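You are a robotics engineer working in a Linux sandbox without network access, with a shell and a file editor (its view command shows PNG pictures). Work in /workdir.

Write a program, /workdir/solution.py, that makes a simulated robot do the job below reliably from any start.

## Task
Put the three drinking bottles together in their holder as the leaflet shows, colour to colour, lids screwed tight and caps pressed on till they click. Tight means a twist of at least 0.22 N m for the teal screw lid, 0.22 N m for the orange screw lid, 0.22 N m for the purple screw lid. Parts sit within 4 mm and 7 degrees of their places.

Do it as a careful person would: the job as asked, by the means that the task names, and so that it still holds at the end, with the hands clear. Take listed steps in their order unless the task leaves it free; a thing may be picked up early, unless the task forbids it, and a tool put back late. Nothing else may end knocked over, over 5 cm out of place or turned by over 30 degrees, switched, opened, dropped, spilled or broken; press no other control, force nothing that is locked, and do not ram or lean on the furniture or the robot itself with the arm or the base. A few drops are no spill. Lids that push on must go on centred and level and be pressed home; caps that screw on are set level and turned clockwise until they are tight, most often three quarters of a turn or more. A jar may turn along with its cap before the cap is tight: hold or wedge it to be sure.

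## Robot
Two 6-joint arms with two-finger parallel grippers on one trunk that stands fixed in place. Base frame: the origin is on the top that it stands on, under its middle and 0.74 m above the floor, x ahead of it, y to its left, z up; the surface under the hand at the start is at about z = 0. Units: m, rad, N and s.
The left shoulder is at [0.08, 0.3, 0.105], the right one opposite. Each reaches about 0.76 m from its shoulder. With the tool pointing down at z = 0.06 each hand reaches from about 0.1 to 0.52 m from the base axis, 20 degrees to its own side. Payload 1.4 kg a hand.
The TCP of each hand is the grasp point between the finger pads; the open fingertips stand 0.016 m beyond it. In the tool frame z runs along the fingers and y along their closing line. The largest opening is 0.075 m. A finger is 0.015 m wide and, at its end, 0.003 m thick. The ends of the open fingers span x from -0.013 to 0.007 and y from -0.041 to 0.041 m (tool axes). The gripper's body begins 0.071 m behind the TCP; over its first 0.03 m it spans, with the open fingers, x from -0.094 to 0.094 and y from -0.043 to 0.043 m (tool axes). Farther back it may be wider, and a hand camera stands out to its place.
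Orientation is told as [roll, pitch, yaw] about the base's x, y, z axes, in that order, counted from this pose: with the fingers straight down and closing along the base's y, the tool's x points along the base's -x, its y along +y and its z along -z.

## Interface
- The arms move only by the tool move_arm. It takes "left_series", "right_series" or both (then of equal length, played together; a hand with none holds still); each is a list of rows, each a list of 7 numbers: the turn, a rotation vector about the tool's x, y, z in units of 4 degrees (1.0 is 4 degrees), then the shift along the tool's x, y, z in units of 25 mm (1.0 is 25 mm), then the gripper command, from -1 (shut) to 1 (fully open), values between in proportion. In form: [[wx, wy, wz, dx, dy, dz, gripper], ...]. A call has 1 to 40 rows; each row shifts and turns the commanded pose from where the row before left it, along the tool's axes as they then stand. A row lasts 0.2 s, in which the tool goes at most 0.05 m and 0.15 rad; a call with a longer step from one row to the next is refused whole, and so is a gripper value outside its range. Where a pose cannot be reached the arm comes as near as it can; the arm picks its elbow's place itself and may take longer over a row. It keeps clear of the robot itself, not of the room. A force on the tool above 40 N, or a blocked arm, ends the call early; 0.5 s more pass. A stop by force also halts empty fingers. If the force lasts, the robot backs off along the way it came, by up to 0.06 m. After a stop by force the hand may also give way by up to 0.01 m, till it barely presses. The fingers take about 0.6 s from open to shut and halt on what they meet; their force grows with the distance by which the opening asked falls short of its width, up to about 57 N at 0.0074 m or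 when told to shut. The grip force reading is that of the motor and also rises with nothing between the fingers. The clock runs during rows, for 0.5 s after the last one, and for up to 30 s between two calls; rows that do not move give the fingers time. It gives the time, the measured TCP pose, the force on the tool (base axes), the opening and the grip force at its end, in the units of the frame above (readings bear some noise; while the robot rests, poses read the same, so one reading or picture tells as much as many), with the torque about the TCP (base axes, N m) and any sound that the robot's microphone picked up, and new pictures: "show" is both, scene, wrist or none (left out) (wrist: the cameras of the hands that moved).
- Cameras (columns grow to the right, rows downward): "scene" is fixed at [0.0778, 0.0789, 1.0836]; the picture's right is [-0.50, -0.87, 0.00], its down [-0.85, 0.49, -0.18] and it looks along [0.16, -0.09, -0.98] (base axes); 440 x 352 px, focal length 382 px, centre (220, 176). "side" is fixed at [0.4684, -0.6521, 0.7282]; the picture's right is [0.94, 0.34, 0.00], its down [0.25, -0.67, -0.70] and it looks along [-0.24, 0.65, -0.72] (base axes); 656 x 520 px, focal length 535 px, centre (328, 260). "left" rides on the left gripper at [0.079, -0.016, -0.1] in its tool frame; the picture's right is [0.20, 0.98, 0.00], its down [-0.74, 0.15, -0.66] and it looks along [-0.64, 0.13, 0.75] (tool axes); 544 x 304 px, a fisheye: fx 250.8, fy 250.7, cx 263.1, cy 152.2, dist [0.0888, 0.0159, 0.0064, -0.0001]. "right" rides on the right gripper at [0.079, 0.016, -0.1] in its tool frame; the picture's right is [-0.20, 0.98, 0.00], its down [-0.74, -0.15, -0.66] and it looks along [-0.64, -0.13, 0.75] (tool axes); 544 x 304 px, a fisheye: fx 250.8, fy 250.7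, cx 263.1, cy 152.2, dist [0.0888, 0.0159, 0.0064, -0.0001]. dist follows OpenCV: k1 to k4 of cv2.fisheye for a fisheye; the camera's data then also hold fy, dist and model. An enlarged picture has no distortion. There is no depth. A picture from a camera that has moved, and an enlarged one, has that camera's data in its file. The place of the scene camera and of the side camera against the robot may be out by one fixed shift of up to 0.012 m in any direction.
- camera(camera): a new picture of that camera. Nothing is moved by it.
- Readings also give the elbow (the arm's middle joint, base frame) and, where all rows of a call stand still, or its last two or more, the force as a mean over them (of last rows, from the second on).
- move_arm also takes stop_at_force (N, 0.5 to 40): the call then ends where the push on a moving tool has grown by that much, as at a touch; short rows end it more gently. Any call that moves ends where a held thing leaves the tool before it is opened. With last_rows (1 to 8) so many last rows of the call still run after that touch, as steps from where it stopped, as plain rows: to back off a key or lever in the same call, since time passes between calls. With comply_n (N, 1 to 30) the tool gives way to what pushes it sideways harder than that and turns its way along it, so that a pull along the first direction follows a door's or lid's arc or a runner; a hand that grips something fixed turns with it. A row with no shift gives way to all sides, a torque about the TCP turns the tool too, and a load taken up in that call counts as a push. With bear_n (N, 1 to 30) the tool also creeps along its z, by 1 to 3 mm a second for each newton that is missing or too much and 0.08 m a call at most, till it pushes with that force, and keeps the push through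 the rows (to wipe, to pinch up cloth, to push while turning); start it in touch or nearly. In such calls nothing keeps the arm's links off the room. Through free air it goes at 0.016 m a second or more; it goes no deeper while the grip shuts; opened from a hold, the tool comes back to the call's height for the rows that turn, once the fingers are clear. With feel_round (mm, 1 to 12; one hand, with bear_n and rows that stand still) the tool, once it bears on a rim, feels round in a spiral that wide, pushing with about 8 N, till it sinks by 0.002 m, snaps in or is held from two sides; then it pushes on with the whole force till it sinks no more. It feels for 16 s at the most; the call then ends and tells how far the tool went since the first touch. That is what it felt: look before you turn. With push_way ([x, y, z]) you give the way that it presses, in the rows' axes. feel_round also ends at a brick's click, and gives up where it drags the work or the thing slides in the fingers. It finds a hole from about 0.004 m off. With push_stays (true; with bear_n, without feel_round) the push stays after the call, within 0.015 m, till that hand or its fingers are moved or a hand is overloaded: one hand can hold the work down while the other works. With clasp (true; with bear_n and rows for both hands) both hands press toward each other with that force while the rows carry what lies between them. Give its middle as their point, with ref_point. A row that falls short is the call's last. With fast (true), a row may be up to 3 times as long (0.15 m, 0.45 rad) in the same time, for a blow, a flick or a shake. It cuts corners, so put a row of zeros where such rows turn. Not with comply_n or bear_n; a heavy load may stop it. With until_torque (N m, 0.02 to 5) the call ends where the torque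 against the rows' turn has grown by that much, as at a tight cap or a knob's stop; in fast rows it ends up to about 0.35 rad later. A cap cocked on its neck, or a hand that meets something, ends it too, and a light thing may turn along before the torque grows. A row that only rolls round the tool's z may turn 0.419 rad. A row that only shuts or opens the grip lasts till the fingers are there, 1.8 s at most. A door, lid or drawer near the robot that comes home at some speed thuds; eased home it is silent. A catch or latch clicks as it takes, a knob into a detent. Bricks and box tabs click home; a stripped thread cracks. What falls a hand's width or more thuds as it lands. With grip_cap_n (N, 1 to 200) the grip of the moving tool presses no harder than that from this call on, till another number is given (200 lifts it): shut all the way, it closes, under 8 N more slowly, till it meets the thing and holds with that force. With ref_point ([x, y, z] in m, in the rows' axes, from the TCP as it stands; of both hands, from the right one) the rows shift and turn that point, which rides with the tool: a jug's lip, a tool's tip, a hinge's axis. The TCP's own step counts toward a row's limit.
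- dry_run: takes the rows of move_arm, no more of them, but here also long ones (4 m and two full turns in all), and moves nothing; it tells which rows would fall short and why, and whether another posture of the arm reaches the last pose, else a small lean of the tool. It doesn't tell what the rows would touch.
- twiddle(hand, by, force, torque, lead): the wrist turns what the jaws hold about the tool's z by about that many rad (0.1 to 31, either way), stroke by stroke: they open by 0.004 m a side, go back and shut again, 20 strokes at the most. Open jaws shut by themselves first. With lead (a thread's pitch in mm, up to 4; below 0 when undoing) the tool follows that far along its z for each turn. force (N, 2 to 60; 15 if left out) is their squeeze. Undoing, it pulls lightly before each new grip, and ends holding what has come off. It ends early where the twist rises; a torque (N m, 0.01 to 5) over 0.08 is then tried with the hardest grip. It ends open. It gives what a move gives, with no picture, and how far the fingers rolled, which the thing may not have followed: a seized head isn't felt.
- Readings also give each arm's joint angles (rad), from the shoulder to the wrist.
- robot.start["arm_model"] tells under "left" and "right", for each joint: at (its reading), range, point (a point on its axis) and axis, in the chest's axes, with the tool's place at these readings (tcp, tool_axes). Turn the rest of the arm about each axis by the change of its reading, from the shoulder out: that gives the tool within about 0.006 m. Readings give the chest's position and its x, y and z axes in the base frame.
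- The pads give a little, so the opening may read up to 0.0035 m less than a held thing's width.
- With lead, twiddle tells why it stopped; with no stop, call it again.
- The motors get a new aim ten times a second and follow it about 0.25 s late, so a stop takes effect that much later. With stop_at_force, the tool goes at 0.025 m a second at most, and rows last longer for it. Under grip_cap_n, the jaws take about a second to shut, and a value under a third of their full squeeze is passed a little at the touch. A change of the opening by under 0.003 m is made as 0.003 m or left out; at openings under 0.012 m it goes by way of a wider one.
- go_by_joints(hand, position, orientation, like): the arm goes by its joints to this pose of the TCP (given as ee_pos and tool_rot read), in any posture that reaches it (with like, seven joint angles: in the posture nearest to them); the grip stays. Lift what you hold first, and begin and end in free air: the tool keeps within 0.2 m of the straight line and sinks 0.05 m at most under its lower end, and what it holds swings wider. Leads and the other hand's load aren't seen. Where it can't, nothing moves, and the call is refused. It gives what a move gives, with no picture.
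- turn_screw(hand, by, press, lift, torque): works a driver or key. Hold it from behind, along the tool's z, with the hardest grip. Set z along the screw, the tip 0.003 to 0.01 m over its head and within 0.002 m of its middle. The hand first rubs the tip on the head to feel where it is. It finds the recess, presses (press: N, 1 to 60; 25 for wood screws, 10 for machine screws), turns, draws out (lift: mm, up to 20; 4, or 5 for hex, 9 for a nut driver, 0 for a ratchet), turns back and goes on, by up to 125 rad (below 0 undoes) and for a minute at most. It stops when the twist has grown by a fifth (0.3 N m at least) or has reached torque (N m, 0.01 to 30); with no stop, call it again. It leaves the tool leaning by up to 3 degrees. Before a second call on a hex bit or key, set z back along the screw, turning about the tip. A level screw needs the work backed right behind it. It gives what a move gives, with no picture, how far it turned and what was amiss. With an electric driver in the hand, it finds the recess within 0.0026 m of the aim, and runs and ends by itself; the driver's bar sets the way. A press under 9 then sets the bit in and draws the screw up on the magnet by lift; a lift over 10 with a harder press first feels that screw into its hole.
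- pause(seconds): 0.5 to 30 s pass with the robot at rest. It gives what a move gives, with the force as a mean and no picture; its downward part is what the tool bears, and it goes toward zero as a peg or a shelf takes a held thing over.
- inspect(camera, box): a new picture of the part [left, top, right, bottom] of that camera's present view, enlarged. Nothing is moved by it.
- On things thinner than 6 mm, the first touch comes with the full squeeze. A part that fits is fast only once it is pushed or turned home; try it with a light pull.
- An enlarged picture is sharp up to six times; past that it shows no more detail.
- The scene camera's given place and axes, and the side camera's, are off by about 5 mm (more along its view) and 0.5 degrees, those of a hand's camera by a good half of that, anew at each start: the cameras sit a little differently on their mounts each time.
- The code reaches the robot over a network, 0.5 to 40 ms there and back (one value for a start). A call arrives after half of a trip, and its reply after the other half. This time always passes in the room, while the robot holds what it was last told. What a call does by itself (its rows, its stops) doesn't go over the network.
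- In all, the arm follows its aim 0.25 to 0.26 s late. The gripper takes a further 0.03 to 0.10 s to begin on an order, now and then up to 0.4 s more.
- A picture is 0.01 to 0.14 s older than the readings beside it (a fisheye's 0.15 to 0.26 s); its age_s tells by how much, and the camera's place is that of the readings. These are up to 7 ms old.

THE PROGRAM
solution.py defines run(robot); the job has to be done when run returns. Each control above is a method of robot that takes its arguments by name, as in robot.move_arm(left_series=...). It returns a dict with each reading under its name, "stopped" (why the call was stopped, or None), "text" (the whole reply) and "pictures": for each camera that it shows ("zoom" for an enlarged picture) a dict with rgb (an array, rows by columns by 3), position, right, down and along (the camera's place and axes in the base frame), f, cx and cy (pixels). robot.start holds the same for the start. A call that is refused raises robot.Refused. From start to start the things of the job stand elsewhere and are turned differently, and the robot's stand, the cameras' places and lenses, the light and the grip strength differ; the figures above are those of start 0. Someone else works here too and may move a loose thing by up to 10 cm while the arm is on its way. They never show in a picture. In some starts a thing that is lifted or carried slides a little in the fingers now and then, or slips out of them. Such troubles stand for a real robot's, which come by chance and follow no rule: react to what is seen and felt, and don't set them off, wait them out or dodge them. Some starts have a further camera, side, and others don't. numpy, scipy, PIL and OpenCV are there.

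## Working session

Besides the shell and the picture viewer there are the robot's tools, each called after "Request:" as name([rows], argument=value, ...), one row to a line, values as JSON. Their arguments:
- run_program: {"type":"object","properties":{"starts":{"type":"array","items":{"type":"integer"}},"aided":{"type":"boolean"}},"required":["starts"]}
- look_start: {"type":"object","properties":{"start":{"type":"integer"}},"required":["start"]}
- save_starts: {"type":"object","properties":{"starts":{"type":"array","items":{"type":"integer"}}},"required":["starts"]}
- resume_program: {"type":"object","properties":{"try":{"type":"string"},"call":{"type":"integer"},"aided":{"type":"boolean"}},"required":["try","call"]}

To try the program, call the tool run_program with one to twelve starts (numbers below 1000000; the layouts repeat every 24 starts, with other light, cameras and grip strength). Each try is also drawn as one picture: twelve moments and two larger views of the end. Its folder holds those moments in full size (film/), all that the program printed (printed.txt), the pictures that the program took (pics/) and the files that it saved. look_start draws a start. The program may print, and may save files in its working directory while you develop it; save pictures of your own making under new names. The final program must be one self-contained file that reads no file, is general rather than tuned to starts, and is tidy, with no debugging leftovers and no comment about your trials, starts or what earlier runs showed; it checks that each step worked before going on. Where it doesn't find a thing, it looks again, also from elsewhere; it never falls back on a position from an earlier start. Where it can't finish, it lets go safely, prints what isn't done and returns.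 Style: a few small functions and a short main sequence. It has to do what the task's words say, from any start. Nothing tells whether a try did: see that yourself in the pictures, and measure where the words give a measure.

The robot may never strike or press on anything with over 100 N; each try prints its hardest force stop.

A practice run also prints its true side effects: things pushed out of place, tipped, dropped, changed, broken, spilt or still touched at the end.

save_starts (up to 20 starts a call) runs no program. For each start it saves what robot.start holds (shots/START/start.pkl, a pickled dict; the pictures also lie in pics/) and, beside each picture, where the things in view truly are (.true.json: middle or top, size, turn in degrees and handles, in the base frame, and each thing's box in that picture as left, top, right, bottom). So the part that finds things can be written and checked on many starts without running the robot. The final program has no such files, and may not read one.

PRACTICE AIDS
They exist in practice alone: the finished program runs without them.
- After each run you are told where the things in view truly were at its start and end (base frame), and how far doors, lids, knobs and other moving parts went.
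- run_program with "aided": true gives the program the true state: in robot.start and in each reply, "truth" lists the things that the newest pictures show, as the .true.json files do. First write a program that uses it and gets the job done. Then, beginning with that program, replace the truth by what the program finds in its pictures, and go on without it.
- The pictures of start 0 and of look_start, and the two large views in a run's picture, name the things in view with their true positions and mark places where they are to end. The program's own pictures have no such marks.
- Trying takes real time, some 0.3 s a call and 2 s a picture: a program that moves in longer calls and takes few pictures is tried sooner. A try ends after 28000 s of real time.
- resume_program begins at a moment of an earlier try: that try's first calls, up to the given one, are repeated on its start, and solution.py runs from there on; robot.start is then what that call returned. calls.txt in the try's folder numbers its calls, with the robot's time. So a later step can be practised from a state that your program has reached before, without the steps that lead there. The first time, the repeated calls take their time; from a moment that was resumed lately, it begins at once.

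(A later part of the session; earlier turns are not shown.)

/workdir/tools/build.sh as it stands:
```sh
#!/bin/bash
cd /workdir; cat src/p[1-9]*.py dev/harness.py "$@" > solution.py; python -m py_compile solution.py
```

```bash
cd /workdir; cat src/p8*.py src/p9*.py
```

```text
# ---------------------------------------------------------------------------------------------- handling

def reach_for(world, arm, part, anchor, grip):
    """Bring the open fingers round a part, with two looks on the way; the grip is given in the anchor's axes."""
    planned = anchor.pose()
    arm.set_fingers(opening_for(part))
    travel(world, arm, arm.joints_for(planned @ grip @ slide(Z, -STAND_OFF)))
    for back in (0.025, 0):
        shown = world.look_at(arm, [part], part.hull())[part]
        if not shown or any(t.found and t.trust < LOST and not t.parent for t in world.needed):
            world.look_round(arm, part)
            raise Trouble(f"the {part.name} or a thing beside it does not show where it was")
        goal = spun_like(anchor.pose(), planned) @ grip
        if arm.glide(goal @ slide(Z, -back)):
            raise Trouble(f"the hand met something on its way to the {part.name}")
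    arm.settle_on(goal)


def holds(arm, part):
    return arm.width > max(HOLDS[part.kind].least - 9 * MM, 3 * MM)


def close_on(arm, part):
    arm.set_fingers(0)
    note("width", arm.width, arm.reply[f"{arm.name}_finger_force"])
    if not holds(arm, part) or arm.width > HOLDS[part.kind].most + 5 * MM:
        part.doubt()
        raise Trouble(f"the fingers closed to {arm.width / MM:.0f} mm on the {part.name}")


def pick(world, arm, part, grip):
    """Grip a part and lift it. From then on it rides with the tool, centred between the fingers."""
    reach_for(world, arm, part, part, grip)
    close_on(arm, part)
    if part.shape is SHAPES["sleeved straw"]:
        sleeve = Thing(world.belief, "sleeve")
        sleeve.reset(part.pose(), spread(1, 1))
        part.shape, sleeve.found, sleeve.trust = SHAPES["straw"], True, SURE
        world.things.append(sleeve)
    held = inv(arm.tool.pose()) @ part.pose()
    centre = carry(held, inv(held)[2, 3] * Z[None])[0]
    held = pose(centre * [1, 0, 1], np.cross(held[:3, 2], held[:3, 2] * [1, 0, 1])) @ pose(-centre) @ held
    part.reset(held, spread(0, 0), arm.tool)
    part.loosen_in(arm.tool.pose(), spread([2, 0.6, 2], [1.5, 2.5, 1.5]))
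    arm.load, arm.tries = part, 0
    carry_to(arm, slide(Z, LIFT) @ part.pose())


def carry_to(arm, T, **options):
    """Move the held part along a straight line to a pose."""
    stopped = arm.glide(spun_like(T, arm.load.pose()) @ inv(arm.load.local), **options)
    if not holds(arm, arm.load):
        raise Trouble(f"the {arm.load.name} slipped out of the fingers")
    if stopped:
        raise Trouble(f"the {arm.load.name} met something: {stopped}")


def bring_over(world, arm, T, costs, rise):
    """Carry the held part to a point over a pose, turned as the costs favour."""
    travel(world, arm, arm.joints_for(slide(Z, rise) @ T @ SPINS[costs.argmin()] @ inv(arm.load.local)))


def misfit(part, T):
    """How far a part is beside and above a pose, and how far it leans from it."""
    here = inv(T) @ part.pose()
    return norm(here[:2, 3]), here[2, 3], angle_between(here[:3, 2], Z)


def watch(world, arm, *others):
    """Look at the held part, which may have slid in the fingers, and at what lies round its foot."""
    part = arm.load
    points = part.pose()[:3, 3] + 0.04 * grid(*[(-1, 1)] * 3)
    for jolt in (0.5, 10, 3):
        part.jolt(jolt)
        shown = world.look_at(arm, [part, *others], points)
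        if shown[part]:
            return shown
        points = part.hull()
    raise Trouble(f"the {part.name} does not show in the fingers")


def line_up(world, arm, place, height, tolerance):
    """Hold the part about that high over its place, and correct and look until it is centred and level."""
    part = arm.load
    for _ in range(5):
        for sink in np.linspace(3 * MM, 0, 5):
            carry_to(arm, place.pose(height + sink))
            beside, above, _ = misfit(part, place.pose())
            if beside < 0.7 * tolerance and -3 * MM < above - height < 5 * MM:
                break
        watch(world, arm, place.seat)
        beside, above, lean = misfit(part, place.pose())
        note("line up", np.array([beside / MM, above / MM, lean / DEG]))
        if beside < tolerance and lean < 1.2 * DEG:
            return


def peck(arm, behind, radius):
    """Tap a part that sticks on a rim round a small circle; the arm's aim lies behind lower than the tool."""
    taps = radius * radial(np.repeat(around(8), 4)) + np.outer(np.tile([1, 1, -7, -7], 8) * MM, Z)
    arm.follow(arm.joints_for(pose(np.vstack([taps, -4 * MM * Z]) + behind * Z) @ arm.tool.pose()))


def ease_in(arm, place, height, step):
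    """Lower the held part to a height over its place in steps, each of which centres it anew. How low it got."""
    above, behind = misfit(arm.load, place.pose())[1], 0
    for radius in (2.5 * MM, 4 * MM, None):
        while above > height + MM and behind < 0.011:
            aim = max(above - max(3 * MM, min(step, (above - height) / 2)), height - MM)
            carry_to(arm, place.pose(aim))
            above = misfit(arm.load, place.pose())[1]
            behind += above - aim
        if above < height + 3 * MM:
            break
        note("peck", above / MM, radius)
        peck(arm, behind, radius) if radius else carry_to(arm, place.pose(above + behind))
        above, behind = misfit(arm.load, place.pose())[1], 4 * MM
    return above


def touch_down(arm, T):
    """Lower the held part a little beyond a pose, so that it bears lightly on what it meets, and ease off."""
    carry_to(arm, slide(Z, -6 * MM) @ T, push=downward(0), spacing=0.012)
    arm.follow([arm.q], push=downward(0))


def insert(world, arm, place):
    """Line the held part up with its place and lower it in; where it lands on the rim, try anew."""
    part, seat, heights = arm.load, place.seat, SEATS[arm.load.kind]
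    seat.jolt(0.5)
    seat.trust = SURE
    if not watch(world, arm, seat)[seat] and seat.trust < SURE / 2:
        seat.doubt()
        raise Trouble(f"the {seat.name} does not show where it was")
    if heights.clear - heights.fit > 8 * MM:
        line_up(world, arm, place, heights.clear + 6 * MM, 2.5 * MM)
    trial = max(heights.fit - 0.01, heights.leave + MM * (part.kind == "cap"))
    for _ in range(4):
        line_up(world, arm, place, heights.fit + 4 * MM, heights.play)
        ease_in(arm, place, trial, 3 * MM)
        seat.jolt(0.5)
        watch(world, arm, seat)
        beside, above, lean = misfit(part, place.pose())
        note("trial", np.array([beside / MM, above / MM, lean / DEG]), truth_of(part.kind))
        entered = above < (heights.fit + trial) / 2
        if entered and ease_in(arm, place, heights.leave + 3 * MM, heights.fit / 10) < heights.leave + 8 * MM:
            return touch_down(arm, place.pose(heights.leave))
    raise Trouble(f"the {part.name} does not go in")


def open_and_leave(arm):
    arm.set_fingers(arm.gape)
    arm.glide(arm.tool.pose() @ slide(Z, -STAND_OFF), partly=True)


def let_go(arm, local, parent=None):
    """Open the fingers and back away along them; the part is expected to settle at that pose."""
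    part, arm.load = arm.load, None
    part.reset(local, spread(1.5, 1.5), parent)
    open_and_leave(arm)


def confirm(world, arm, place, highest):
    """See that the part which the hand has left sits at its place, in doubt also from elsewhere.

    If it does not, it counts as loose again.
    """
    part, expected = place.part, place.part.local
    world.holder.jolt(1)
    for doubt in (0, 1.5, 4, 8):
        if doubt:
            part.reset(expected, spread(doubt, 1.5 * doubt), place.seat)
            arm = move_to_face(world, part)
        shown = world.look_at(arm, [part, place.seat], part.hull())[part]
        beside, above, lean = misfit(part, place.pose())
        note("confirm", part.name, shown > 0.45, np.array([beside / MM, above / MM, lean / DEG]), truth_of(part.kind))
        if shown > 0.45 and beside < 4 * MM and above < highest and lean < 6 * DEG:
            part.local = slide(Z, max(-above - MM, 0)) @ part.local
            return
    place.part, part.mishaps = None, part.mishaps + 1
    part.attach(None) if shown else world.lose(part)
    raise Trouble(f"the {part.name} does not sit at its place")


def set_aside(world, arm, place):
    """Put the held part down on the bare table, where a new grip can take it on to its place."""
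    part, grip = arm.load, inv(arm.load.local)[None]
    T = plan_stopover(world, part, [Take(0, arm, grip)], place)[2]
    part.mishaps += 1
    if T is None:
        raise Trouble(f"no place to put the {part.name} down")
    note("set aside", T[:3, 2:].T)
    bring_over(world, arm, T, table_costs(world, part, T, arm, grip), LIFT)
    with contextlib.suppress(Trouble):
        watch(world, arm)
    carry_to(arm, slide(Z, 8 * MM) @ T)
    touch_down(arm, T)
    let_go(arm, part.pose())
    part.doubt()


def draw_back(world, arm):
    """After trouble, give up a load that has slipped, and leave a tight spot."""
    slipped = arm.load and not holds(arm, arm.load)
    if slipped:
        world.lose(arm.load)
        arm.load = None
    if not arm.load:
        arm.set_fingers(arm.gape)
    for _ in range(5):
        if clearance(world, arm, arm.q[None], arm.width, arm.carried())[0] < PATH_MARGIN:
            here = arm.tool.pose()
            arm.glide(slide(Z, 0.03) @ here if arm.load or slipped else here @ slide(Z, -0.03), partly=True)


# ---------------------------------------------------------------------------------------------- fastening

TIGHT, FREE_TURNS, MOST_TURNS = 0.3, 2.3, 7


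def twist_once(arm, path, push):
    """One clockwise stroke under a push; returns the twist at its end, by the torque read and the wrist's lag."""
    stopped = arm.follow(path, push=downward(push), rest=2)
    lag = Rotation.from_matrix((arm.reading @ inv(arm.frames(path[-1])[-1]))[:3, :3]).as_rotvec()[2]
    twist = (arm.reply[f"{arm.name}_torque"][2] + STIFFNESS[-1] * lag) / 2
    arm.follow([arm.q] if stopped else path[-1:], push=downward(0))
    if stopped:
        raise Trouble(f"the stroke was stopped: {stopped}")
    return twist


def screw_tight(world, place):
    """Turn a lid stroke by stroke till the twist stays high; a firm push keeps the bottle from turning along."""
    lid, bottle = place.part, place.seat
    arm, stroke = plan_stroke(world, lid)
    note("stroke", arm.name, len(stroke), stroke[0][:3, 2])
    reach_for(world, arm, lid, bottle, stroke[0])
    poses, twists = bottle.pose() @ stroke, [0]
    path = arm.joints_for(poses)
    for turns in np.arange(0, MOST_TURNS, (len(stroke) - 1) / len(SPINS)):
        close_on(arm, lid)
        twists.append(twist_once(arm, path, LID_PUSH if turns > FREE_TURNS or max(twists) > TIGHT / 2 else 8))
        note("twist", round(turns, 2), round(twists[-1], 3))
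        if min(twists[-2:]) > TIGHT:
            break
        arm.set_fingers(arm.gape)
        arm.follow(path[::-1])
        arm.settle_on(poses[0])
    lid.reset(place.local @ slide(Z, 2 * MM), spread([1, 1, 4], 1), bottle)
    open_and_leave(arm)
    confirm(world, arm, place, highest=8 * MM)
    if min(twists[-2:]) < TIGHT or misfit(lid, place.pose())[1] > 3 * MM:
        raise Trouble(f"the {lid.name} is not tight")


def press_home(arm):
    """Press the gripped cap down, harder each time, as far as the arm allows. True if it clicks."""
    q = arm.q
    for force in (CAP_PUSH, 22, 30):
        if "snap" not in arm.sounds and (force == CAP_PUSH or arm.give(q, force) < 1):
            arm.follow(np.linspace(q, arm.strained(q, downward(force)), 5)[1:], rest=2, push=downward(0))
            arm.follow([q], push=downward(0))
    return "snap" in arm.sounds


def press_again(world, place):
    """Grip a cap that has not clicked with the arm that can press hardest there, and press it home."""
    cap = place.part
    _, arm, grip = best_take(ways_to_take(world, cap, cap.pose()),
                             lambda arm, grips: hold_costs(world, arm, cap, cap.pose(), grips, 0, 22))
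    if arm is None:
        raise Trouble(f"no room to press the {cap.name}")
    reach_for(world, arm, cap, cap, grip)
    arm.sounds = ""
    close_on(arm, cap)
    clicked = press_home(arm)
    open_and_leave(arm)
    confirm(world, arm, place, highest=4 * MM)
    if not clicked:
        raise Trouble(f"the {cap.name} does not click")


# ---------------------------------------------------------------------------------------------- the job

MOST_TRIES = 14


def suits(part, place):
    return part.found and part.colour in (None, place.colour) and not isinstance(part.parent, Thing)


def plan_fetch(world, kind, places):
    """The part that is easiest to bring to one of the places, by a stopover if need be, and how to take it."""
    ways = {part: ways_to_take(world, part, part.pose(), (0, 6 * MM, -6 * MM)) for part in world.parts[kind]
            if any(suits(part, place) for place in places)}
    pairs = [(part, place) for part in ways for place in places if ways[part] and suits(part, place)]
    takes = [best_take(ways[part], functools.partial(seat_costs, world, part, place)) for part, place in pairs]
    best = cheapest((take.cost, take, part) for take, (part, _) in zip(takes, pairs))
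    for part, place in pairs:
        if best[0] > min(way.cost.min() for way in ways[part]) + 6:
            cost, take, _ = plan_stopover(world, part, ways[part], place)
            best = cheapest([best, (cost + 1, take, part)])
    if not np.isfinite(best[0]):
        for part in ways:
            part.doubt()
            world.look_closely(move_to_face(world, part), part)
        raise Trouble(f"no {kind} is to be seen and reached")
    note("plan", best[2].name, best[0], best[1].arm.name, best[1].grip[:3, 2:].T.ravel(), best[2].pose()[:3, 2:].T.ravel())
    return best[1:]


def fetch(world, kind, places):
    take, part = plan_fetch(world, kind, places)
    try:
        pick(world, take.arm, part, take.grip)
    except Trouble:
        part.mishaps += 1
        raise
    return take.arm


def deliver(world, arm, places):
    """Put the held part in the best of its places, or down for a new grip if this one suits none."""
    part, seat = arm.load, SEATS[arm.load.kind]
    choices = [(seat_costs(world, part, place, arm, inv(part.local)[None]), place) for place in places if suits(part, place)]
    costs, place = min(choices, key=lambda choice: choice[0].min())
    arm.tries += 1
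    if not np.isfinite(costs.min()) or arm.tries % 3 == 0:
        return set_aside(world, arm, place)
    costs += min(arm.tries - 1, 3) * world.random.random(costs.shape)
    bring_over(world, arm, place.pose(), costs, seat.clear + 0.03)
    arm.sounds = ""
    insert(world, arm, place)
    fast = press_home(arm) if part.kind == "cap" else part.kind != "lid"
    place.part, rest = part, seat.leave * (part.kind == "lid")
    let_go(arm, place.local @ slide(Z, rest), place.seat)
    confirm(world, arm, place, highest=rest + 3.5 * MM)
    place.done = fast


def advance(world, kind, places):
    """Do the next thing for one step of the leaflet: fasten a part that is in place, or bring the next one."""
    survey(world)
    placed = next((place for place in places if place.part), None)
    if placed:
        {"lid": screw_tight, "cap": press_again}.get(kind, lambda *_: None)(world, placed)
        placed.done = True
    else:
        deliver(world, next((arm for arm in world.arms if arm.load), None) or fetch(world, kind, places), places)


def attempt(world, action, *arguments):
    """Run an action; after trouble, bring the hands into the clear. True if there was none."""
    try:
        action(world, *arguments)
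        return True
    except (Trouble, world.robot.Refused) as trouble:
        print(f"Trouble: {trouble}.")
        note("TROUBLE", trouble)
    for arm in world.arms:
        with contextlib.suppress(Trouble, world.robot.Refused):
            draw_back(world, arm)
    return False


def clear_hands(world):
    for arm in world.arms:
        if arm.load:
            set_aside(world, arm, None)
    park(world, *world.arms)


def unfold(world):
    for arm in world.arms:
        stops = [arm.q, arm.q - 0.6 * np.eye(6)[1], arm.parked * [0, 1, 1, 1, 1, 1], arm.parked]
        arm.follow(np.vstack([arm.sweep(a, b, 0.04) for a, b in zip(stops, stops[1:])]))


def assemble(world):
    """Go through the leaflet's steps; a second round takes up what could not be done at first."""
    for kind, places in 2 * list(world.places.items()):
        for _ in range(MOST_TRIES):
            if any(place.is_open() for place in places):
                checkpoint(world, f"{kind}_{len(ROBOT.log) - 1 + ROBOT.base}")
                attempt(world, advance, kind, [place for place in places if place.is_open()])
        any(attempt(world, clear_hands) for _ in range(3))
    undone = [place.name for places in world.places.values() for place in places if not place.done]
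    print("Not done: " + ", ".join(undone) if undone else "All three bottles are put together.")
```

```bash
cd /workdir; tools/build.sh dev/stress.py && rm -rf src_031 && cp -r src src_031; free -m
```

```text
               total        used        free      shared  buff/cache   available
Mem:            3984         401        3271          13         565        3583
Swap:              0           0           0
```

Request:
run_program(starts=[16,20,23,1,3,5,7,10,12,15], aided=true)

```text
start 16: the program ran to its end; ended at 1649 s after 1269 calls; force stops 0; side effects: none; picture: runs/031_start16/film.png
truly, at the start (base frame, m): teal drinking bottle middle [0.382, 0.502, 0.065], turned 2.0 degrees; white fruit basket middle [0.169, 0.456, 0.037], turned 72.0 degrees; white straw middle [0.47, 0.01, 0.083], turned -88.0 degrees; orange drinking bottle middle [0.483, 0.401, 0.065], turned -23.0 degrees; white fruit basket middle [0.189, 0.611, 0.037], turned 82.0 degrees; white straw middle [0.473, -0.066, 0.083], turned -88.0 degrees; purple drinking bottle middle [0.401, 0.69, 0.029], turned -4.0 degrees; white fruit basket middle [0.595, 0.542, 0.021], turned -93.0 degrees; white straw middle [0.475, -0.142, 0.083], turned -88.0 degrees; teal screw lid middle [0.405, -0.175, 0.026], turned -78.0 degrees; teal dust cap middle [0.173, -0.044, 0.018], turned -60.0 degrees; orange screw lid middle [0.407, 0.014, 0.026], turned 174.0 degrees; orange dust cap middle [0.113, -0.141, 0.018], turned 24.0 degrees; purple screw lid middle [0.386, -0.069, 0.026], turned -88.0 degrees; purple dust cap middle [0.27, -0.094, 0.026], turned -68.0 degrees; grey bottle board middle [0.368, 0.498, 0.025], turned -90.0 degrees
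truly, at the end (base frame, m): teal drinking bottle middle [0.35, 0.295, 0.065], turned -174.0 degrees; white fruit basket middle [0.35, 0.295, 0.097], turned -157.0 degrees; white straw middle [0.35, 0.295, 0.093], turned 170.0 degrees; orange drinking bottle middle [0.35, 0.208, 0.065], turned 149.0 degrees; white fruit basket middle [0.35, 0.123, 0.097], turned -145.0 degrees; white straw middle [0.35, 0.124, 0.093], turned -62.0 degrees; purple drinking bottle middle [0.35, 0.123, 0.065], turned -150.0 degrees; white fruit basket middle [0.35, 0.209, 0.097], turned 66.0 degrees; white straw middle [0.35, 0.209, 0.093], turned -55.0 degrees; teal screw lid middle [0.35, 0.295, 0.128], turned -140.0 degrees; teal dust cap middle [0.35, 0.295, 0.158], turned 7.0 degrees; orange screw lid middle [0.35, 0.208, 0.128], turned 19.0 degrees; orange dust cap middle [0.35, 0.208, 0.158], turned -43.0 degrees; purple screw lid middle [0.35, 0.123, 0.128], turned 131.0 degrees; purple dust cap middle [0.35, 0.123, 0.158], turned -42.0 degrees; yellow tube middle [0.085, -0.502, 0.004]
Trouble: the left arm did not get there: the held thing left the tool (injected).
Trouble: the right arm did not get there: the held thing left the tool (injected).
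Trouble: the left arm did not get there: the held thing left the tool (injected).
All three bottles are put together.

start 20: the program crashed; ended at 1766 s after 1460 calls; force stops 0; side effects: none; picture: runs/031_start20/film.png
truly, at the start (base frame, m): teal drinking bottle middle [0.367, 0.492, 0.065], turned -77.0 degrees; white fruit basket middle [0.213, 0.504, 0.037], turned 11.0 degrees; white straw middle [0.46, -0.106, 0.083], turned -90.0 degrees; orange drinking bottle middle [0.453, 0.301, 0.065], turned -153.0 degrees; white fruit basket middle [0.241, 0.368, 0.045], turned -62.0 degrees; white straw middle [0.46, -0.182, 0.083], turned -90.0 degrees; purple drinking bottle middle [0.484, 0.505, 0.065], turned 161.0 degrees; white fruit basket middle [0.243, 0.295, 0.045], turned -72.0 degrees; white straw middle [0.46, -0.258, 0.083], turned -89.0 degrees; teal screw lid middle [0.373, -0.258, 0.026], turned -90.0 degrees; teal dust cap middle [0.158, -0.177, 0.018], turned 134.0 degrees; orange screw lid middle [0.395, -0.084, 0.026], turned 148.0 degrees; orange dust cap middle [0.234, -0.3, 0.023], turned -117.0 degrees; purple screw lid middle [0.373, -0.182, 0.026], turned -90.0 degrees; purple dust cap middle [0.221, -0.146, 0.024], turned 123.0 degrees; grey bottle board middle [0.368, 0.398, 0.025], turned -90.0 degrees
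truly, at the end (base frame, m): teal drinking bottle middle [0.349, 0.195, 0.065], turned -18.0 degrees; white fruit basket middle [0.348, 0.024, 0.097], turned 121.0 degrees; white straw middle [0.348, 0.024, 0.093], turned -79.0 degrees; orange drinking bottle middle [0.348, 0.11, 0.065], turned -50.0 degrees; white fruit basket middle [0.348, 0.11, 0.097], turned 3.0 degrees; white straw middle [0.348, 0.109, 0.093], turned -44.0 degrees; purple drinking bottle middle [0.348, 0.024, 0.065], turned -46.0 degrees; white fruit basket middle [0.349, 0.195, 0.097], turned 53.0 degrees; teal screw lid middle [0.349, 0.195, 0.128], turned 102.0 degrees; orange screw lid middle [0.348, 0.11, 0.128], turned -91.0 degrees; orange dust cap middle [0.348, 0.11, 0.158], turned 1.0 degrees; purple screw lid middle [0.348, 0.024, 0.128], turned -30.0 degrees; purple dust cap middle [0.437, 0.033, 0.02], turned 131.0 degrees; wooden bottle holder middle [0.338, 0.11, 0.017], turned -91.0 degrees; bottle leaflet middle [0.643, 0.083, 0.133], turned -91.0 degrees; grey straw board middle [0.379, -0.171, 0.027], turned -92.0 degrees
 was blocked; the commanded pose is now the measured one.
Trouble: no place to put the purple cap down.
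Trouble: the purple cap met something: stopped in row 2 (right hand): the arm was blocked; the commanded pose is now the measured one.
Trouble: the purple cap does not show in the fingers.
Trouble: no place to put the purple cap down.
Trouble: the purple cap does not show in the fingers.
Trouble: the purple cap does not show in the fingers.
Trouble: the purple cap or a thing beside it does not show where it was.
Traceback (most recent call last):
  File "solution.py", line 1799, in attempt
    action(world, *arguments)
    ~~~~~~^^^^^^^^^^^^^^^^^^^
  File "solution.py", line 1793, in advance
    deliver(world, next((arm for arm in world.arms if arm.load), None) or fetch(world, kind, places), places)
                                                                          ~~~~~^^^^^^^^^^^^^^^^^^^^^
  File "solution.py", line 1759, in fetch
    pick(world, take.arm, part, take.grip)
    ~~~~^^^^^^^^^^^^^^^^^^^^^^^^^^^^^^^^^^
  File "solution.py", line 1909, in pick
    _pick(world, arm, part, grip)
    ~~~~~^^^^^^^^^^^^^^^^^^^^^^^^
  File "solution.py", line 1477, in pick
    reach_for(world, arm, part, part, grip)
    ~~~~~~~~~^^^^^^^^^^^^^^^^^^^^^^^^^^^^^^
  File "solution.py", line 1456, in reach_for
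    raise Trouble(f"the {part.name} or a thing beside it does not show where it was")
<run_path>.Trouble: the purple cap or a thing beside it does not show where it was

During handling of the above exception, another exception occurred:

Traceback (most recent call last):
  File "solution.py", line 1934, in run
    assemble(world)
    ~~~~~~~~^^^^^^^
  File "solution.py", line 1829, in assemble
    attempt(world, advance, kind, [place for place in places if place.is_open()])
    ~~~~~~~^^^^^^^^^^^^^^^^^^^^^^^^^^^^^^^^^^^^^^^^^^^^^^^^^^^^^^^^^^^^^^^^^^^^^^
  File "solution.py", line 1803, in attempt
    note("TROUBLE", trouble)
    ~~~~^^^^^^^^^^^^^^^^^^^^
  File "solution.py", line 1846, in note
    if ROBOT.troubles > MAX_TROUBLES: print(*a, file=LOG, flush=True); raise SystemError('too many troubles')
                                                                       ^^^^^^^^^^^^^^^^^^^^^^^^^^^^^^^^^^^^^^
SystemError: too many troubles

start 23: the program ran to its end; ended at 3438 s after 1620 calls; force stops 0; side effects: none; picture: runs/031_start23/film.png
truly, at the start (base frame, m): teal drinking bottle middle [0.493, 0.281, 0.065], turned 140.0 degrees; white fruit basket middle [0.174, 0.34, 0.037], turned -80.0 degrees; white straw middle [0.46, -0.213, 0.083], turned -89.0 degrees; orange drinking bottle middle [0.39, 0.195, 0.065], turned 170.0 degrees; white fruit basket middle [0.306, 0.298, 0.045], turned -90.0 degrees; white straw middle [0.461, -0.289, 0.083], turned -89.0 degrees; purple drinking bottle middle [0.385, 0.332, 0.065], turned 160.0 degrees; white fruit basket middle [0.259, 0.213, 0.045], turned 33.0 degrees; white straw middle [0.461, -0.367, 0.083], turned -87.0 degrees; teal screw lid middle [0.354, -0.384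, 0.026], turned -50.0 degrees; teal dust cap middle [0.22, -0.277, 0.023], turned -57.0 degrees; orange screw lid middle [0.397, -0.248, 0.026], turned 139.0 degrees; orange dust cap middle [0.224, -0.376, 0.024], turned -136.0 degrees; purple screw lid middle [0.518, -0.309, 0.024], turned 94.0 degrees; purple dust cap middle [0.283, -0.215, 0.026], turned -89.0 degrees; grey bottle board middle [0.368, 0.298, 0.025], turned -90.0 degrees
truly, at the end (base frame, m): teal drinking bottle middle [0.35, 0.094, 0.065], turned -37.0 degrees; white fruit basket middle [0.35, 0.094, 0.097], turned 41.0 degrees; white straw middle [0.35, 0.093, 0.093], turned 149.0 degrees; orange drinking bottle middle [0.351, 0.008, 0.065], turned 0.0 degrees; white fruit basket middle [0.351, 0.008, 0.097], turned 80.0 degrees; white straw middle [0.351, 0.008, 0.093], turned -35.0 degrees; purple drinking bottle middle [0.349, -0.078, 0.065], turned -78.0 degrees; white fruit basket middle [0.349, -0.078, 0.097], turned 176.0 degrees; white straw middle [0.349, -0.078, 0.093], turned -23.0 degrees; teal screw lid middle [0.35, 0.094, 0.128], turned -124.0 degrees; teal dust cap middle [0.35, 0.094, 0.158], turned 109.0 degrees; orange screw lid middle [0.351, 0.008, 0.128], turned 21.0 degrees; orange dust cap middle [0.351, 0.008, 0.158], turned 15.0 degrees; purple screw lid middle [0.349, -0.078, 0.128], turned -79.0 degrees; purple dust cap middle [0.349, -0.078, 0.158], turned -79.0 degrees; yellow tube plug middle [0.197, -0.662, 0.008], turned -90.0 degrees
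Trouble: the right arm did not get there: the held thing left the tool (injected).
Trouble: the right arm did not get there: the held thing left the tool (injected).
Trouble: the hand met something on its way to the teal lid.
Trouble: the left arm did not get there: the held thing left the tool (injected).
All three bottles are put together.

start 1: the program crashed; ended at 1247 s after 1002 calls; force stops 0; side effects: none; picture: runs/031_start1/film.png
truly, at the start (base frame, m): teal drinking bottle middle [0.59, 0.396, 0.029], turned -97.0 degrees; white fruit basket middle [0.285, 0.609, 0.037], turned -16.0 degrees; white straw middle [0.46, -0.056, 0.083], turned -90.0 degrees; orange drinking bottle middle [0.428, 0.372, 0.065], turned -90.0 degrees; white fruit basket middle [0.189, 0.395, 0.037], turned 34.0 degrees; white straw middle [0.46, -0.132, 0.083], turned -90.0 degrees; purple drinking bottle middle [0.488, 0.559, 0.065], turned -147.0 degrees; white fruit basket middle [0.279, 0.337, 0.045], turned -32.0 degrees; white straw middle [0.46, -0.208, 0.083], turned -90.0 degrees; teal screw lid middle [0.373, -0.208, 0.026], turned -90.0 degrees; teal dust cap middle [0.288, -0.264, 0.022], turned -107.0 degrees; orange screw lid middle [0.405, -0.048, 0.026], turned -84.0 degrees; orange dust cap middle [0.241, -0.137, 0.026], turned 93.0 degrees; purple screw lid middle [0.373, -0.132, 0.026], turned -90.0 degrees; purple dust cap middle [0.255, -0.055, 0.026], turned 139.0 degrees; grey straw board middle [0.368, -0.132, 0.027], turned -90.0 degrees
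truly, at the end (base frame, m): teal drinking bottle middle [0.351, 0.244, 0.065], turned 136.0 degrees; white fruit basket middle [0.351, 0.244, 0.097], turned -31.0 degrees; white straw middle [0.349, 0.073, 0.093], turned -33.0 degrees; orange drinking bottle middle [0.35, 0.157, 0.065], turned -118.0 degrees; white fruit basket middle [0.349, 0.073, 0.097], turned 134.0 degrees; white straw middle [0.46, -0.132, 0.083], turned -90.0 degrees; purple drinking bottle middle [0.35, 0.072, 0.065], turned -23.0 degrees; white fruit basket middle [0.133, 0.318, 0.021], turned -32.0 degrees; teal screw lid middle [0.351, 0.244, 0.128], turned 177.0 degrees; teal dust cap middle [0.351, 0.244, 0.158], turned -118.0 degrees; orange screw lid middle [0.405, -0.048, 0.026], turned -84.0 degrees; orange dust cap middle [0.241, -0.137, 0.026], turned 93.0 degrees; purple screw lid middle [0.35, 0.072, 0.128], turned 129.0 degrees; purple dust cap middle [0.35, 0.072, 0.158], turned 127.0 degrees; wooden bottle holder middle [0.34, 0.158, 0.017], turned -90.0 degrees; grey straw board middle [0.368, -0.132, 0.027], turned -90.0 degrees
Trouble: the right arm did not get there: the held thing left the tool (injected).
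Trouble: the basket or a thing beside it does not show where it was.
Trouble: no basket is to be seen and reached.
Trouble: no basket is to be seen and reached.
Trouble: no basket is to be seen and reached.
Trouble: no basket is to be seen and reached.
Trouble: no basket is to be seen and reached.
Trouble: no basket is to be seen and reached.
Trouble: no basket is to be seen and reached.
Trouble: no basket is to be seen and reached.
Trouble: no basket is to be seen and reached.
Trouble: no basket is to be seen and reached.
Trouble: the left arm did not get there: the held thing left the tool (injected).
Trouble: no basket is to be seen and reached.
Trouble: no basket is to be seen and reached.
Traceback (most recent call last):
  File "solution.py", line 1799, in attempt
    action(world, *arguments)
    ~~~~~~^^^^^^^^^^^^^^^^^^^
  File "solution.py", line 1793, in advance
    deliver(world, next((arm for arm in world.arms if arm.load), None) or fetch(world, kind, places), places)
                                                                          ~~~~~^^^^^^^^^^^^^^^^^^^^^
  File "solution.py", line 1757, in fetch
    take, part = plan_fetch(world, kind, places)
                 ~~~~~~~~~~^^^^^^^^^^^^^^^^^^^^^
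  File "solution.py", line 1751, in plan_fetch
    raise Trouble(f"no {kind} is to be seen and reached")
<run_path>.Trouble: no basket is to be seen and reached

During handling of the above exception, another exception occurred:

Traceback (most recent call last):
  File "solution.py", line 1934, in run
    assemble(world)
    ~~~~~~~~^^^^^^^
  File "solution.py", line 1829, in assemble
    attempt(world, advance, kind, [place for place in places if place.is_open()])
    ~~~~~~~^^^^^^^^^^^^^^^^^^^^^^^^^^^^^^^^^^^^^^^^^^^^^^^^^^^^^^^^^^^^^^^^^^^^^^
  File "solution.py", line 1803, in attempt
    note("TROUBLE", trouble)
    ~~~~^^^^^^^^^^^^^^^^^^^^
  File "solution.py", line 1846, in note
    if ROBOT.troubles > MAX_TROUBLES: print(*a, file=LOG, flush=True); raise SystemError('too many troubles')
                                                                       ^^^^^^^^^^^^^^^^^^^^^^^^^^^^^^^^^^^^^^
SystemError: too many troubles

start 3: the program ran to its end; ended at 1528 s after 1189 calls; force stops 0; side effects: none; picture: runs/031_start3/film.png
truly, at the start (base frame, m): teal drinking bottle middle [0.591, 0.435, 0.029], turned 90.0 degrees; white fruit basket middle [0.234, 0.398, 0.045], turned 4.0 degrees; white straw middle [0.472, -0.205, 0.083], turned -90.0 degrees; orange drinking bottle middle [0.39, 0.2, 0.065], turned -169.0 degrees; white fruit basket middle [0.234, 0.28, 0.045], turned 44.0 degrees; white straw middle [0.472, -0.281, 0.083], turned -90.0 degrees; purple drinking bottle middle [0.477, 0.289, 0.065], turned -154.0 degrees; white fruit basket middle [0.357, 0.363, 0.045], turned 19.0 degrees; white straw middle [0.473, -0.357, 0.083], turned -90.0 degrees; teal screw lid middle [0.4, -0.39, 0.026], turned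 -146.0 degrees; teal dust cap middle [0.152, -0.433, 0.018], turned 163.0 degrees; orange screw lid middle [0.385, -0.205, 0.026], turned -90.0 degrees; orange dust cap middle [0.259, -0.209, 0.026], turned -71.0 degrees; purple screw lid middle [0.385, -0.281, 0.026], turned -90.0 degrees; purple dust cap middle [0.292, -0.349, 0.026], turned 39.0 degrees; grey bottle board middle [0.368, 0.298, 0.025], turned -90.0 degrees
truly, at the end (base frame, m): teal drinking bottle middle [0.351, 0.095, 0.065], turned -145.0 degrees; white fruit basket middle [0.349, -0.077, 0.097], turned 93.0 degrees; white straw middle [0.35, -0.077, 0.093], turned -63.0 degrees; orange drinking bottle middle [0.35, 0.009, 0.065], turned -66.0 degrees; white fruit basket middle [0.35, 0.009, 0.097], turned 160.0 degrees; white straw middle [0.351, 0.095, 0.093], turned -125.0 degrees; purple drinking bottle middle [0.349, -0.078, 0.065], turned -8.0 degrees; white fruit basket middle [0.351, 0.095, 0.097], turned 152.0 degrees; white straw middle [0.35, 0.009, 0.093], turned -40.0 degrees; teal screw lid middle [0.351, 0.095, 0.128], turned 78.0 degrees; teal dust cap middle [0.351, 0.095, 0.158], turned -44.0 degrees; orange screw lid middle [0.35, 0.009, 0.128], turned 28.0 degrees; orange dust cap middle [0.35, 0.009, 0.158], turned -52.0 degrees; purple screw lid middle [0.349, -0.078, 0.128], turned 138.0 degrees; purple dust cap middle [0.349, -0.078, 0.158], turned 94.0 degrees; yellow tube plug middle [0.197, -0.662, 0.008], turned -90.0 degrees
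Trouble: the teal bottle or a thing beside it does not show where it was.
Trouble: the right arm did not get there: the held thing left the tool (injected).
Trouble: the right arm did not get there: the held thing left the tool (injected).
Trouble: the right arm did not get there: the held thing left the tool (injected).
All three bottles are put together.

start 5: the program ran to its end; ended at 1444 s after 1133 calls; force stops 0; side effects: none; picture: runs/031_start5/film.png
truly, at the start (base frame, m): teal drinking bottle middle [0.428, 0.298, 0.065], turned -90.0 degrees; white fruit basket middle [0.182, 0.268, 0.037], turned 53.0 degrees; white straw middle [0.46, -0.205, 0.083], turned -88.0 degrees; orange drinking bottle middle [0.48, 0.191, 0.065], turned 168.0 degrees; white fruit basket middle [0.306, 0.298, 0.045], turned -90.0 degrees; white straw middle [0.463, -0.281, 0.083], turned -88.0 degrees; purple drinking bottle middle [0.436, 0.393, 0.065], turned 171.0 degrees; white fruit basket middle [0.375, 0.198, 0.045], turned -106.0 degrees; white straw middle [0.465, -0.357, 0.083], turned -88.0 degrees; teal screw lid middle [0.378, -0.36, 0.026], turned -88.0 degrees; teal dust cap middle [0.288, -0.39, 0.026], turned -50.0 degrees; orange screw lid middle [0.373, -0.208, 0.026], turned -88.0 degrees; orange dust cap middle [0.225, -0.41, 0.022], turned 86.0 degrees; purple screw lid middle [0.376, -0.284, 0.026], turned -88.0 degrees; purple dust cap middle [0.296, -0.278, 0.026], turned 135.0 degrees; grey bottle board middle [0.368, 0.298, 0.025], turned -90.0 degrees
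truly, at the end (base frame, m): teal drinking bottle middle [0.35, 0.093, 0.065], turned -8.0 degrees; white fruit basket middle [0.351, 0.008, 0.097], turned -169.0 degrees; white straw middle [0.351, 0.008, 0.093], turned -82.0 degrees; orange drinking bottle middle [0.351, 0.008, 0.065], turned -3.0 degrees; white fruit basket middle [0.349, -0.078, 0.097], turned 100.0 degrees; white straw middle [0.349, -0.078, 0.093], turned -55.0 degrees; purple drinking bottle middle [0.349, -0.078, 0.065], turned -37.0 degrees; white fruit basket middle [0.35, 0.094, 0.097], turned 2.0 degrees; white straw middle [0.35, 0.093, 0.093], turned -24.0 degrees; teal screw lid middle [0.35, 0.093, 0.128], turned 147.0 degrees; teal dust cap middle [0.35, 0.093, 0.158], turned 47.0 degrees; orange screw lid middle [0.351, 0.008, 0.128], turned 93.0 degrees; orange dust cap middle [0.351, 0.008, 0.158], turned -136.0 degrees; purple screw lid middle [0.349, -0.078, 0.128], turned 100.0 degrees; purple dust cap middle [0.349, -0.078, 0.158], turned -175.0 degrees; yellow tube plug middle [0.197, -0.662, 0.008], turned -90.0 degrees
Trouble: the left arm did not get there: the held thing left the tool (injected).
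Trouble: the right arm did not get there: the held thing left the tool (injected).
Trouble: the right arm did not get there: the held thing left the tool (injected).
All three bottles are put together.

start 7: the program ran to its end; ended at 1420 s after 1114 calls; force stops 0; side effects: none; picture: runs/031_start7/film.png
truly, at the start (base frame, m): teal drinking bottle middle [0.368, 0.458, 0.065], turned 177.0 degrees; white fruit basket middle [0.265, 0.63, 0.037], turned -90.0 degrees; white straw middle [0.401, 0.007, 0.083], turned -87.0 degrees; orange drinking bottle middle [0.465, 0.3, 0.029], turned -177.0 degrees; white fruit basket middle [0.193, 0.589, 0.045], turned -177.0 degrees; white straw middle [0.405, -0.069, 0.083], turned -87.0 degrees; purple drinking bottle middle [0.357, 0.598, 0.065], turned 103.0 degrees; white fruit basket middle [0.197, 0.296, 0.021], turned -178.0 degrees; white straw middle [0.409, -0.145, 0.083], turned -87.0 degrees; teal screw lid middle [0.467, -0.126, 0.024], turned 15.0 degrees; teal dust cap middle [0.178, -0.212, 0.022], turned -66.0 degrees; orange screw lid middle [0.339, 0.015, 0.026], turned -154.0 degrees; orange dust cap middle [0.229, -0.078, 0.026], turned -87.0 degrees; purple screw lid middle [0.343, -0.079, 0.026], turned 90.0 degrees; purple dust cap middle [0.181, -0.025, 0.026], turned -10.0 degrees; wooden bottle holder middle [0.29, 0.208, 0.017], turned -90.0 degrees
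truly, at the end (base frame, m): teal drinking bottle middle [0.3, 0.295, 0.065], turned 5.0 degrees; white fruit basket middle [0.301, 0.209, 0.097], turned 53.0 degrees; white straw middle [0.3, 0.123, 0.093], turned -68.0 degrees; orange drinking bottle middle [0.301, 0.209, 0.065], turned 92.0 degrees; white fruit basket middle [0.3, 0.123, 0.097], turned -96.0 degrees; white straw middle [0.301, 0.209, 0.093], turned -45.0 degrees; purple drinking bottle middle [0.3, 0.123, 0.065], turned -99.0 degrees; white fruit basket middle [0.3, 0.294, 0.097], turned 114.0 degrees; white straw middle [0.301, 0.295, 0.093], turned -59.0 degrees; teal screw lid middle [0.3, 0.295, 0.128], turned -99.0 degrees; teal dust cap middle [0.3, 0.295, 0.158], turned 125.0 degrees; orange screw lid middle [0.301, 0.209, 0.128], turned 132.0 degrees; orange dust cap middle [0.301, 0.209, 0.158], turned -46.0 degrees; purple screw lid middle [0.3, 0.123, 0.128], turned -72.0 degrees; purple dust cap middle [0.3, 0.123, 0.158], turned 24.0 degrees; yellow tube plug middle [0.147, -0.462, 0.008], turned -90.0 degrees
Trouble: the left arm did not get there: the held thing left the tool (injected).
Trouble: the left arm did not get there: the held thing left the tool (injected).
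Trouble: the left arm did not get there: the held thing left the tool (injected).
Trouble: the left arm cannot follow a straight line.
All three bottles are put together.

start 10: the program crashed; ended at 482 s after 475 calls; force stops 0; side effects: drink basket purple is still touched; picture: runs/031_start10/film.png
truly, at the start (base frame, m): teal drinking bottle middle [0.592, 0.399, 0.029], turned 78.0 degrees; white fruit basket middle [0.17, 0.515, 0.037], turned -47.0 degrees; white straw middle [0.468, -0.058, 0.083], turned -87.0 degrees; orange drinking bottle middle [0.448, 0.246, 0.029], turned -1.0 degrees; white fruit basket middle [0.256, 0.453, 0.045], turned -77.0 degrees; white straw middle [0.472, -0.134, 0.083], turned -87.0 degrees; purple drinking bottle middle [0.252, 0.346, 0.065], turned -30.0 degrees; white fruit basket middle [0.345, 0.348, 0.045], turned 164.0 degrees; white straw middle [0.475, -0.21, 0.083], turned -87.0 degrees; teal screw lid middle [0.307, -0.031, 0.026], turned 93.0 degrees; teal dust cap middle [0.144, -0.164, 0.018], turned -12.0 degrees; orange screw lid middle [0.381, -0.062, 0.026], turned -87.0 degrees; orange dust cap middle [0.279, -0.181, 0.026], turned -170.0 degrees; purple screw lid middle [0.385, -0.138, 0.026], turned -87.0 degrees; purple dust cap middle [0.276, -0.108, 0.026], turned -46.0 degrees; wooden bottle holder middle [0.34, 0.158, 0.017], turned -90.0 degrees
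truly, at the end (base frame, m): teal drinking bottle middle [0.351, 0.243, 0.065], turned -178.0 degrees; white fruit basket middle [0.35, 0.072, 0.097], turned -171.0 degrees; white straw middle [0.468, -0.058, 0.083], turned -87.0 degrees; orange drinking bottle middle [0.351, 0.157, 0.065], turned -18.0 degrees; white fruit basket middle [0.35, 0.243, 0.097], turned -102.0 degrees; white straw middle [0.472, -0.134, 0.083], turned -87.0 degrees; purple drinking bottle middle [0.35, 0.072, 0.065], turned -86.0 degrees; white fruit basket middle [0.1, 0.465, 0.259], turned -178.0 degrees; white straw middle [0.475, -0.21, 0.083], turned -87.0 degrees; teal screw lid middle [0.307, -0.031, 0.026], turned 93.0 degrees; teal dust cap middle [0.144, -0.164, 0.018], turned -12.0 degrees; orange screw lid middle [0.381, -0.062, 0.026], turned -87.0 degrees; orange dust cap middle [0.279, -0.181, 0.026], turned -170.0 degrees; purple screw lid middle [0.385, -0.138, 0.026], turned -87.0 degrees; purple dust cap middle [0.276, -0.108, 0.026], turned -46.0 degrees; yellow tube plug middle [0.197, -0.512, 0.008], turned -90.0 degrees
Trouble: the left hand does not get to its aim.
Trouble: the left arm did not get there: the held thing left the tool (injected).
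Trouble: no place to put the basket down.
Trouble: no place to put the basket down.
Trouble: no place to put the basket down.
Trouble: no place to put the basket down.
Trouble: no place to put the basket down.
Trouble: no place to put the basket down.
Trouble: no place to put the basket down.
Trouble: no place to put the basket down.
Trouble: no place to put the basket down.
Trouble: no place to put the basket down.
Trouble: no place to put the basket down.
Trouble: no place to put the basket down.
Trouble: no place to put the basket down.
Traceback (most recent call last):
  File "solution.py", line 1799, in attempt
    action(world, *arguments)
    ~~~~~~^^^^^^^^^^^^^^^^^^^
  File "solution.py", line 1813, in clear_hands
    set_aside(world, arm, None)
    ~~~~~~~~~^^^^^^^^^^^^^^^^^^
  File "solution.py", line 1635, in set_aside
    raise Trouble(f"no place to put the {part.name} down")
<run_path>.Trouble: no place to put the basket down

During handling of the above exception, another exception occurred:

Traceback (most recent call last):
  File "solution.py", line 1934, in run
    assemble(world)
    ~~~~~~~~^^^^^^^
  File "solution.py", line 1830, in assemble
    any(attempt(world, clear_hands) for _ in range(3))
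    ~~~^^^^^^^^^^^^^^^^^^^^^^^^^^^^^^^^^^^^^^^^^^^^^^^
  File "solution.py", line 1830, in <genexpr>
    any(attempt(world, clear_hands) for _ in range(3))
        ~~~~~~~^^^^^^^^^^^^^^^^^^^^
  File "solution.py", line 1803, in attempt
    note("TROUBLE", trouble)
    ~~~~^^^^^^^^^^^^^^^^^^^^
  File "solution.py", line 1846, in note
    if ROBOT.troubles > MAX_TROUBLES: print(*a, file=LOG, flush=True); raise SystemError('too many troubles')
                                                                       ^^^^^^^^^^^^^^^^^^^^^^^^^^^^^^^^^^^^^^
SystemError: too many troubles

start 12: the program crashed; ended at 1101 s after 901 calls; force stops 0; side effects: none; picture: runs/031_start12/film.png
truly, at the start (base frame, m): teal drinking bottle middle [0.428, 0.198, 0.065], turned -90.0 degrees; white fruit basket middle [0.175, 0.176, 0.037], turned 90.0 degrees; white straw middle [0.472, -0.308, 0.083], turned -91.0 degrees; orange drinking bottle middle [0.483, 0.124, 0.065], turned 86.0 degrees; white fruit basket middle [0.262, 0.285, 0.045], turned 81.0 degrees; white straw middle [0.47, -0.384, 0.083], turned -91.0 degrees; purple drinking bottle middle [0.381, 0.297, 0.065], turned 81.0 degrees; white fruit basket middle [0.505, 0.276, 0.045], turned 22.0 degrees; white straw middle [0.469, -0.46, 0.083], turned -91.0 degrees; teal screw lid middle [0.484, -0.255, 0.023], turned -99.0 degrees; teal dust cap middle [0.292, -0.457, 0.026], turned -91.0 degrees; orange screw lid middle [0.327, -0.3, 0.026], turned 8.0 degrees; orange dust cap middle [0.149, -0.44, 0.018], turned 71.0 degrees; purple screw lid middle [0.362, -0.386, 0.026], turned 4.0 degrees; purple dust cap middle [0.232, -0.361, 0.024], turned -122.0 degrees; grey bottle board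 middle [0.368, 0.198, 0.025], turned -90.0 degrees
truly, at the end (base frame, m): teal drinking bottle middle [0.35, -0.006, 0.065], turned -149.0 degrees; white fruit basket middle [0.121, 0.297, 0.021], turned 157.0 degrees; white straw middle [0.349, -0.092, 0.093], turned -27.0 degrees; orange drinking bottle middle [0.349, -0.092, 0.065], turned -175.0 degrees; white fruit basket middle [0.351, -0.178, 0.097], turned -141.0 degrees; purple drinking bottle middle [0.35, -0.178, 0.065], turned -170.0 degrees; white fruit basket middle [0.35, -0.092, 0.097], turned 102.0 degrees; white straw middle [0.469, -0.46, 0.083], turned -91.0 degrees; teal screw lid middle [0.484, -0.255, 0.023], turned -99.0 degrees; teal dust cap middle [0.292, -0.457, 0.026], turned -91.0 degrees; orange screw lid middle [0.349, -0.092, 0.128], turned 167.0 degrees; orange dust cap middle [0.189, -0.417, 0.02], turned 79.0 degrees; purple screw lid middle [0.35, -0.178, 0.128], turned -147.0 degrees; purple dust cap middle [0.35, -0.178, 0.158], turned 13.0 degrees; grey straw board middle [0.378, -0.383, 0.027], turned -91.0 degrees; wooden bottle holder middle [0.34, -0.092, 0.017], turned -90.0 degrees
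reached.
Trouble: no basket is to be seen and reached.
Trouble: no basket is to be seen and reached.
Trouble: no basket is to be seen and reached.
Trouble: no basket is to be seen and reached.
Trouble: no basket is to be seen and reached.
Trouble: no basket is to be seen and reached.
Trouble: the right arm did not get there: the held thing left the tool (injected).
Trouble: the right arm did not get there: the held thing left the tool (injected).
Traceback (most recent call last):
  File "solution.py", line 1799, in attempt
    action(world, *arguments)
    ~~~~~~^^^^^^^^^^^^^^^^^^^
  File "solution.py", line 1793, in advance
    deliver(world, next((arm for arm in world.arms if arm.load), None) or fetch(world, kind, places), places)
    ~~~~~~~^^^^^^^^^^^^^^^^^^^^^^^^^^^^^^^^^^^^^^^^^^^^^^^^^^^^^^^^^^^^^^^^^^^^^^^^^^^^^^^^^^^^^^^^^^^^^^^^^^
  File "solution.py", line 1775, in deliver
    bring_over(world, arm, place.pose(), costs, seat.clear + 0.03)
    ~~~~~~~~~~^^^^^^^^^^^^^^^^^^^^^^^^^^^^^^^^^^^^^^^^^^^^^^^^^^^^
  File "solution.py", line 1504, in bring_over
    travel(world, arm, arm.joints_for(slide(Z, rise) @ T @ SPINS[costs.argmin()] @ inv(arm.load.local)))
    ~~~~~~^^^^^^^^^^^^^^^^^^^^^^^^^^^^^^^^^^^^^^^^^^^^^^^^^^^^^^^^^^^^^^^^^^^^^^^^^^^^^^^^^^^^^^^^^^^^^^
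  File "solution.py", line 1082, in travel
    raise Trouble(f"the {arm.name} arm did not get there: {stopped}")
<run_path>.Trouble: the right arm did not get there: the held thing left the tool (injected)

During handling of the above exception, another exception occurred:

Traceback (most recent call last):
  File "solution.py", line 1934, in run
    assemble(world)
    ~~~~~~~~^^^^^^^
  File "solution.py", line 1829, in assemble
    attempt(world, advance, kind, [place for place in places if place.is_open()])
    ~~~~~~~^^^^^^^^^^^^^^^^^^^^^^^^^^^^^^^^^^^^^^^^^^^^^^^^^^^^^^^^^^^^^^^^^^^^^^
  File "solution.py", line 1803, in attempt
    note("TROUBLE", trouble)
    ~~~~^^^^^^^^^^^^^^^^^^^^
  File "solution.py", line 1846, in note
    if ROBOT.troubles > MAX_TROUBLES: print(*a, file=LOG, flush=True); raise SystemError('too many troubles')
                                                                       ^^^^^^^^^^^^^^^^^^^^^^^^^^^^^^^^^^^^^^
SystemError: too many troubles

start 15: the program ran to its end; ended at 1499 s after 1196 calls; force stops 0; side effects: none; picture: runs/031_start15/film.png
truly, at the start (base frame, m): teal drinking bottle middle [0.48, 0.113, 0.065], turned -79.0 degrees; white fruit basket middle [0.294, 0.371, 0.037], turned 97.0 degrees; white straw middle [0.464, -0.289, 0.083], turned -86.0 degrees; orange drinking bottle middle [0.39, 0.102, 0.065], turned 172.0 degrees; white fruit basket middle [0.162, 0.184, 0.037], turned 111.0 degrees; white straw middle [0.469, -0.365, 0.083], turned -86.0 degrees; purple drinking bottle middle [0.452, 0.303, 0.065], turned -2.0 degrees; white fruit basket middle [0.582, 0.215, 0.021], turned -90.0 degrees; white straw middle [0.474, -0.441, 0.083], turned -86.0 degrees;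 teal screw lid middle [0.388, -0.446, 0.026], turned -86.0 degrees; teal dust cap middle [0.147, -0.319, 0.018], turned 171.0 degrees; orange screw lid middle [0.377, -0.295, 0.026], turned -86.0 degrees; orange dust cap middle [0.29, -0.306, 0.026], turned 153.0 degrees; purple screw lid middle [0.359, -0.378, 0.026], turned 99.0 degrees; purple dust cap middle [0.233, -0.394, 0.024], turned -3.0 degrees; grey bottle board middle [0.373, 0.21, 0.025], turned -88.0 degrees
truly, at the end (base frame, m): teal drinking bottle middle [0.35, -0.007, 0.065], turned 115.0 degrees; white fruit basket middle [0.35, -0.092, 0.097], turned -146.0 degrees; white straw middle [0.35, -0.007, 0.093], turned -75.0 degrees; orange drinking bottle middle [0.35, -0.092, 0.065], turned 4.0 degrees; white fruit basket middle [0.35, -0.177, 0.097], turned 152.0 degrees; white straw middle [0.35, -0.177, 0.093], turned -16.0 degrees; purple drinking bottle middle [0.35, -0.177, 0.065], turned 60.0 degrees; white fruit basket middle [0.35, -0.007, 0.097], turned 115.0 degrees; white straw middle [0.35, -0.092, 0.093], turned -147.0 degrees; teal screw lid middle [0.35, -0.007, 0.128], turned -169.0 degrees; teal dust cap middle [0.35, -0.007, 0.158], turned 10.0 degrees; orange screw lid middle [0.35, -0.092, 0.128], turned 151.0 degrees; orange dust cap middle [0.35, -0.092, 0.158], turned 91.0 degrees; purple screw lid middle [0.35, -0.177, 0.128], turned -32.0 degrees; purple dust cap middle [0.35, -0.177, 0.158], turned 92.0 degrees; grey straw board middle [0.377, -0.371, 0.027], turned -86.0 degrees
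Trouble: the right arm did not get there: the held thing left the tool (injected).
Trouble: the orange lid or a thing beside it does not show where it was.
Trouble: the right arm did not get there: the held thing left the tool (injected).
Trouble: the right arm did not get there: the held thing left the tool (injected).
All three bottles are put together.
```

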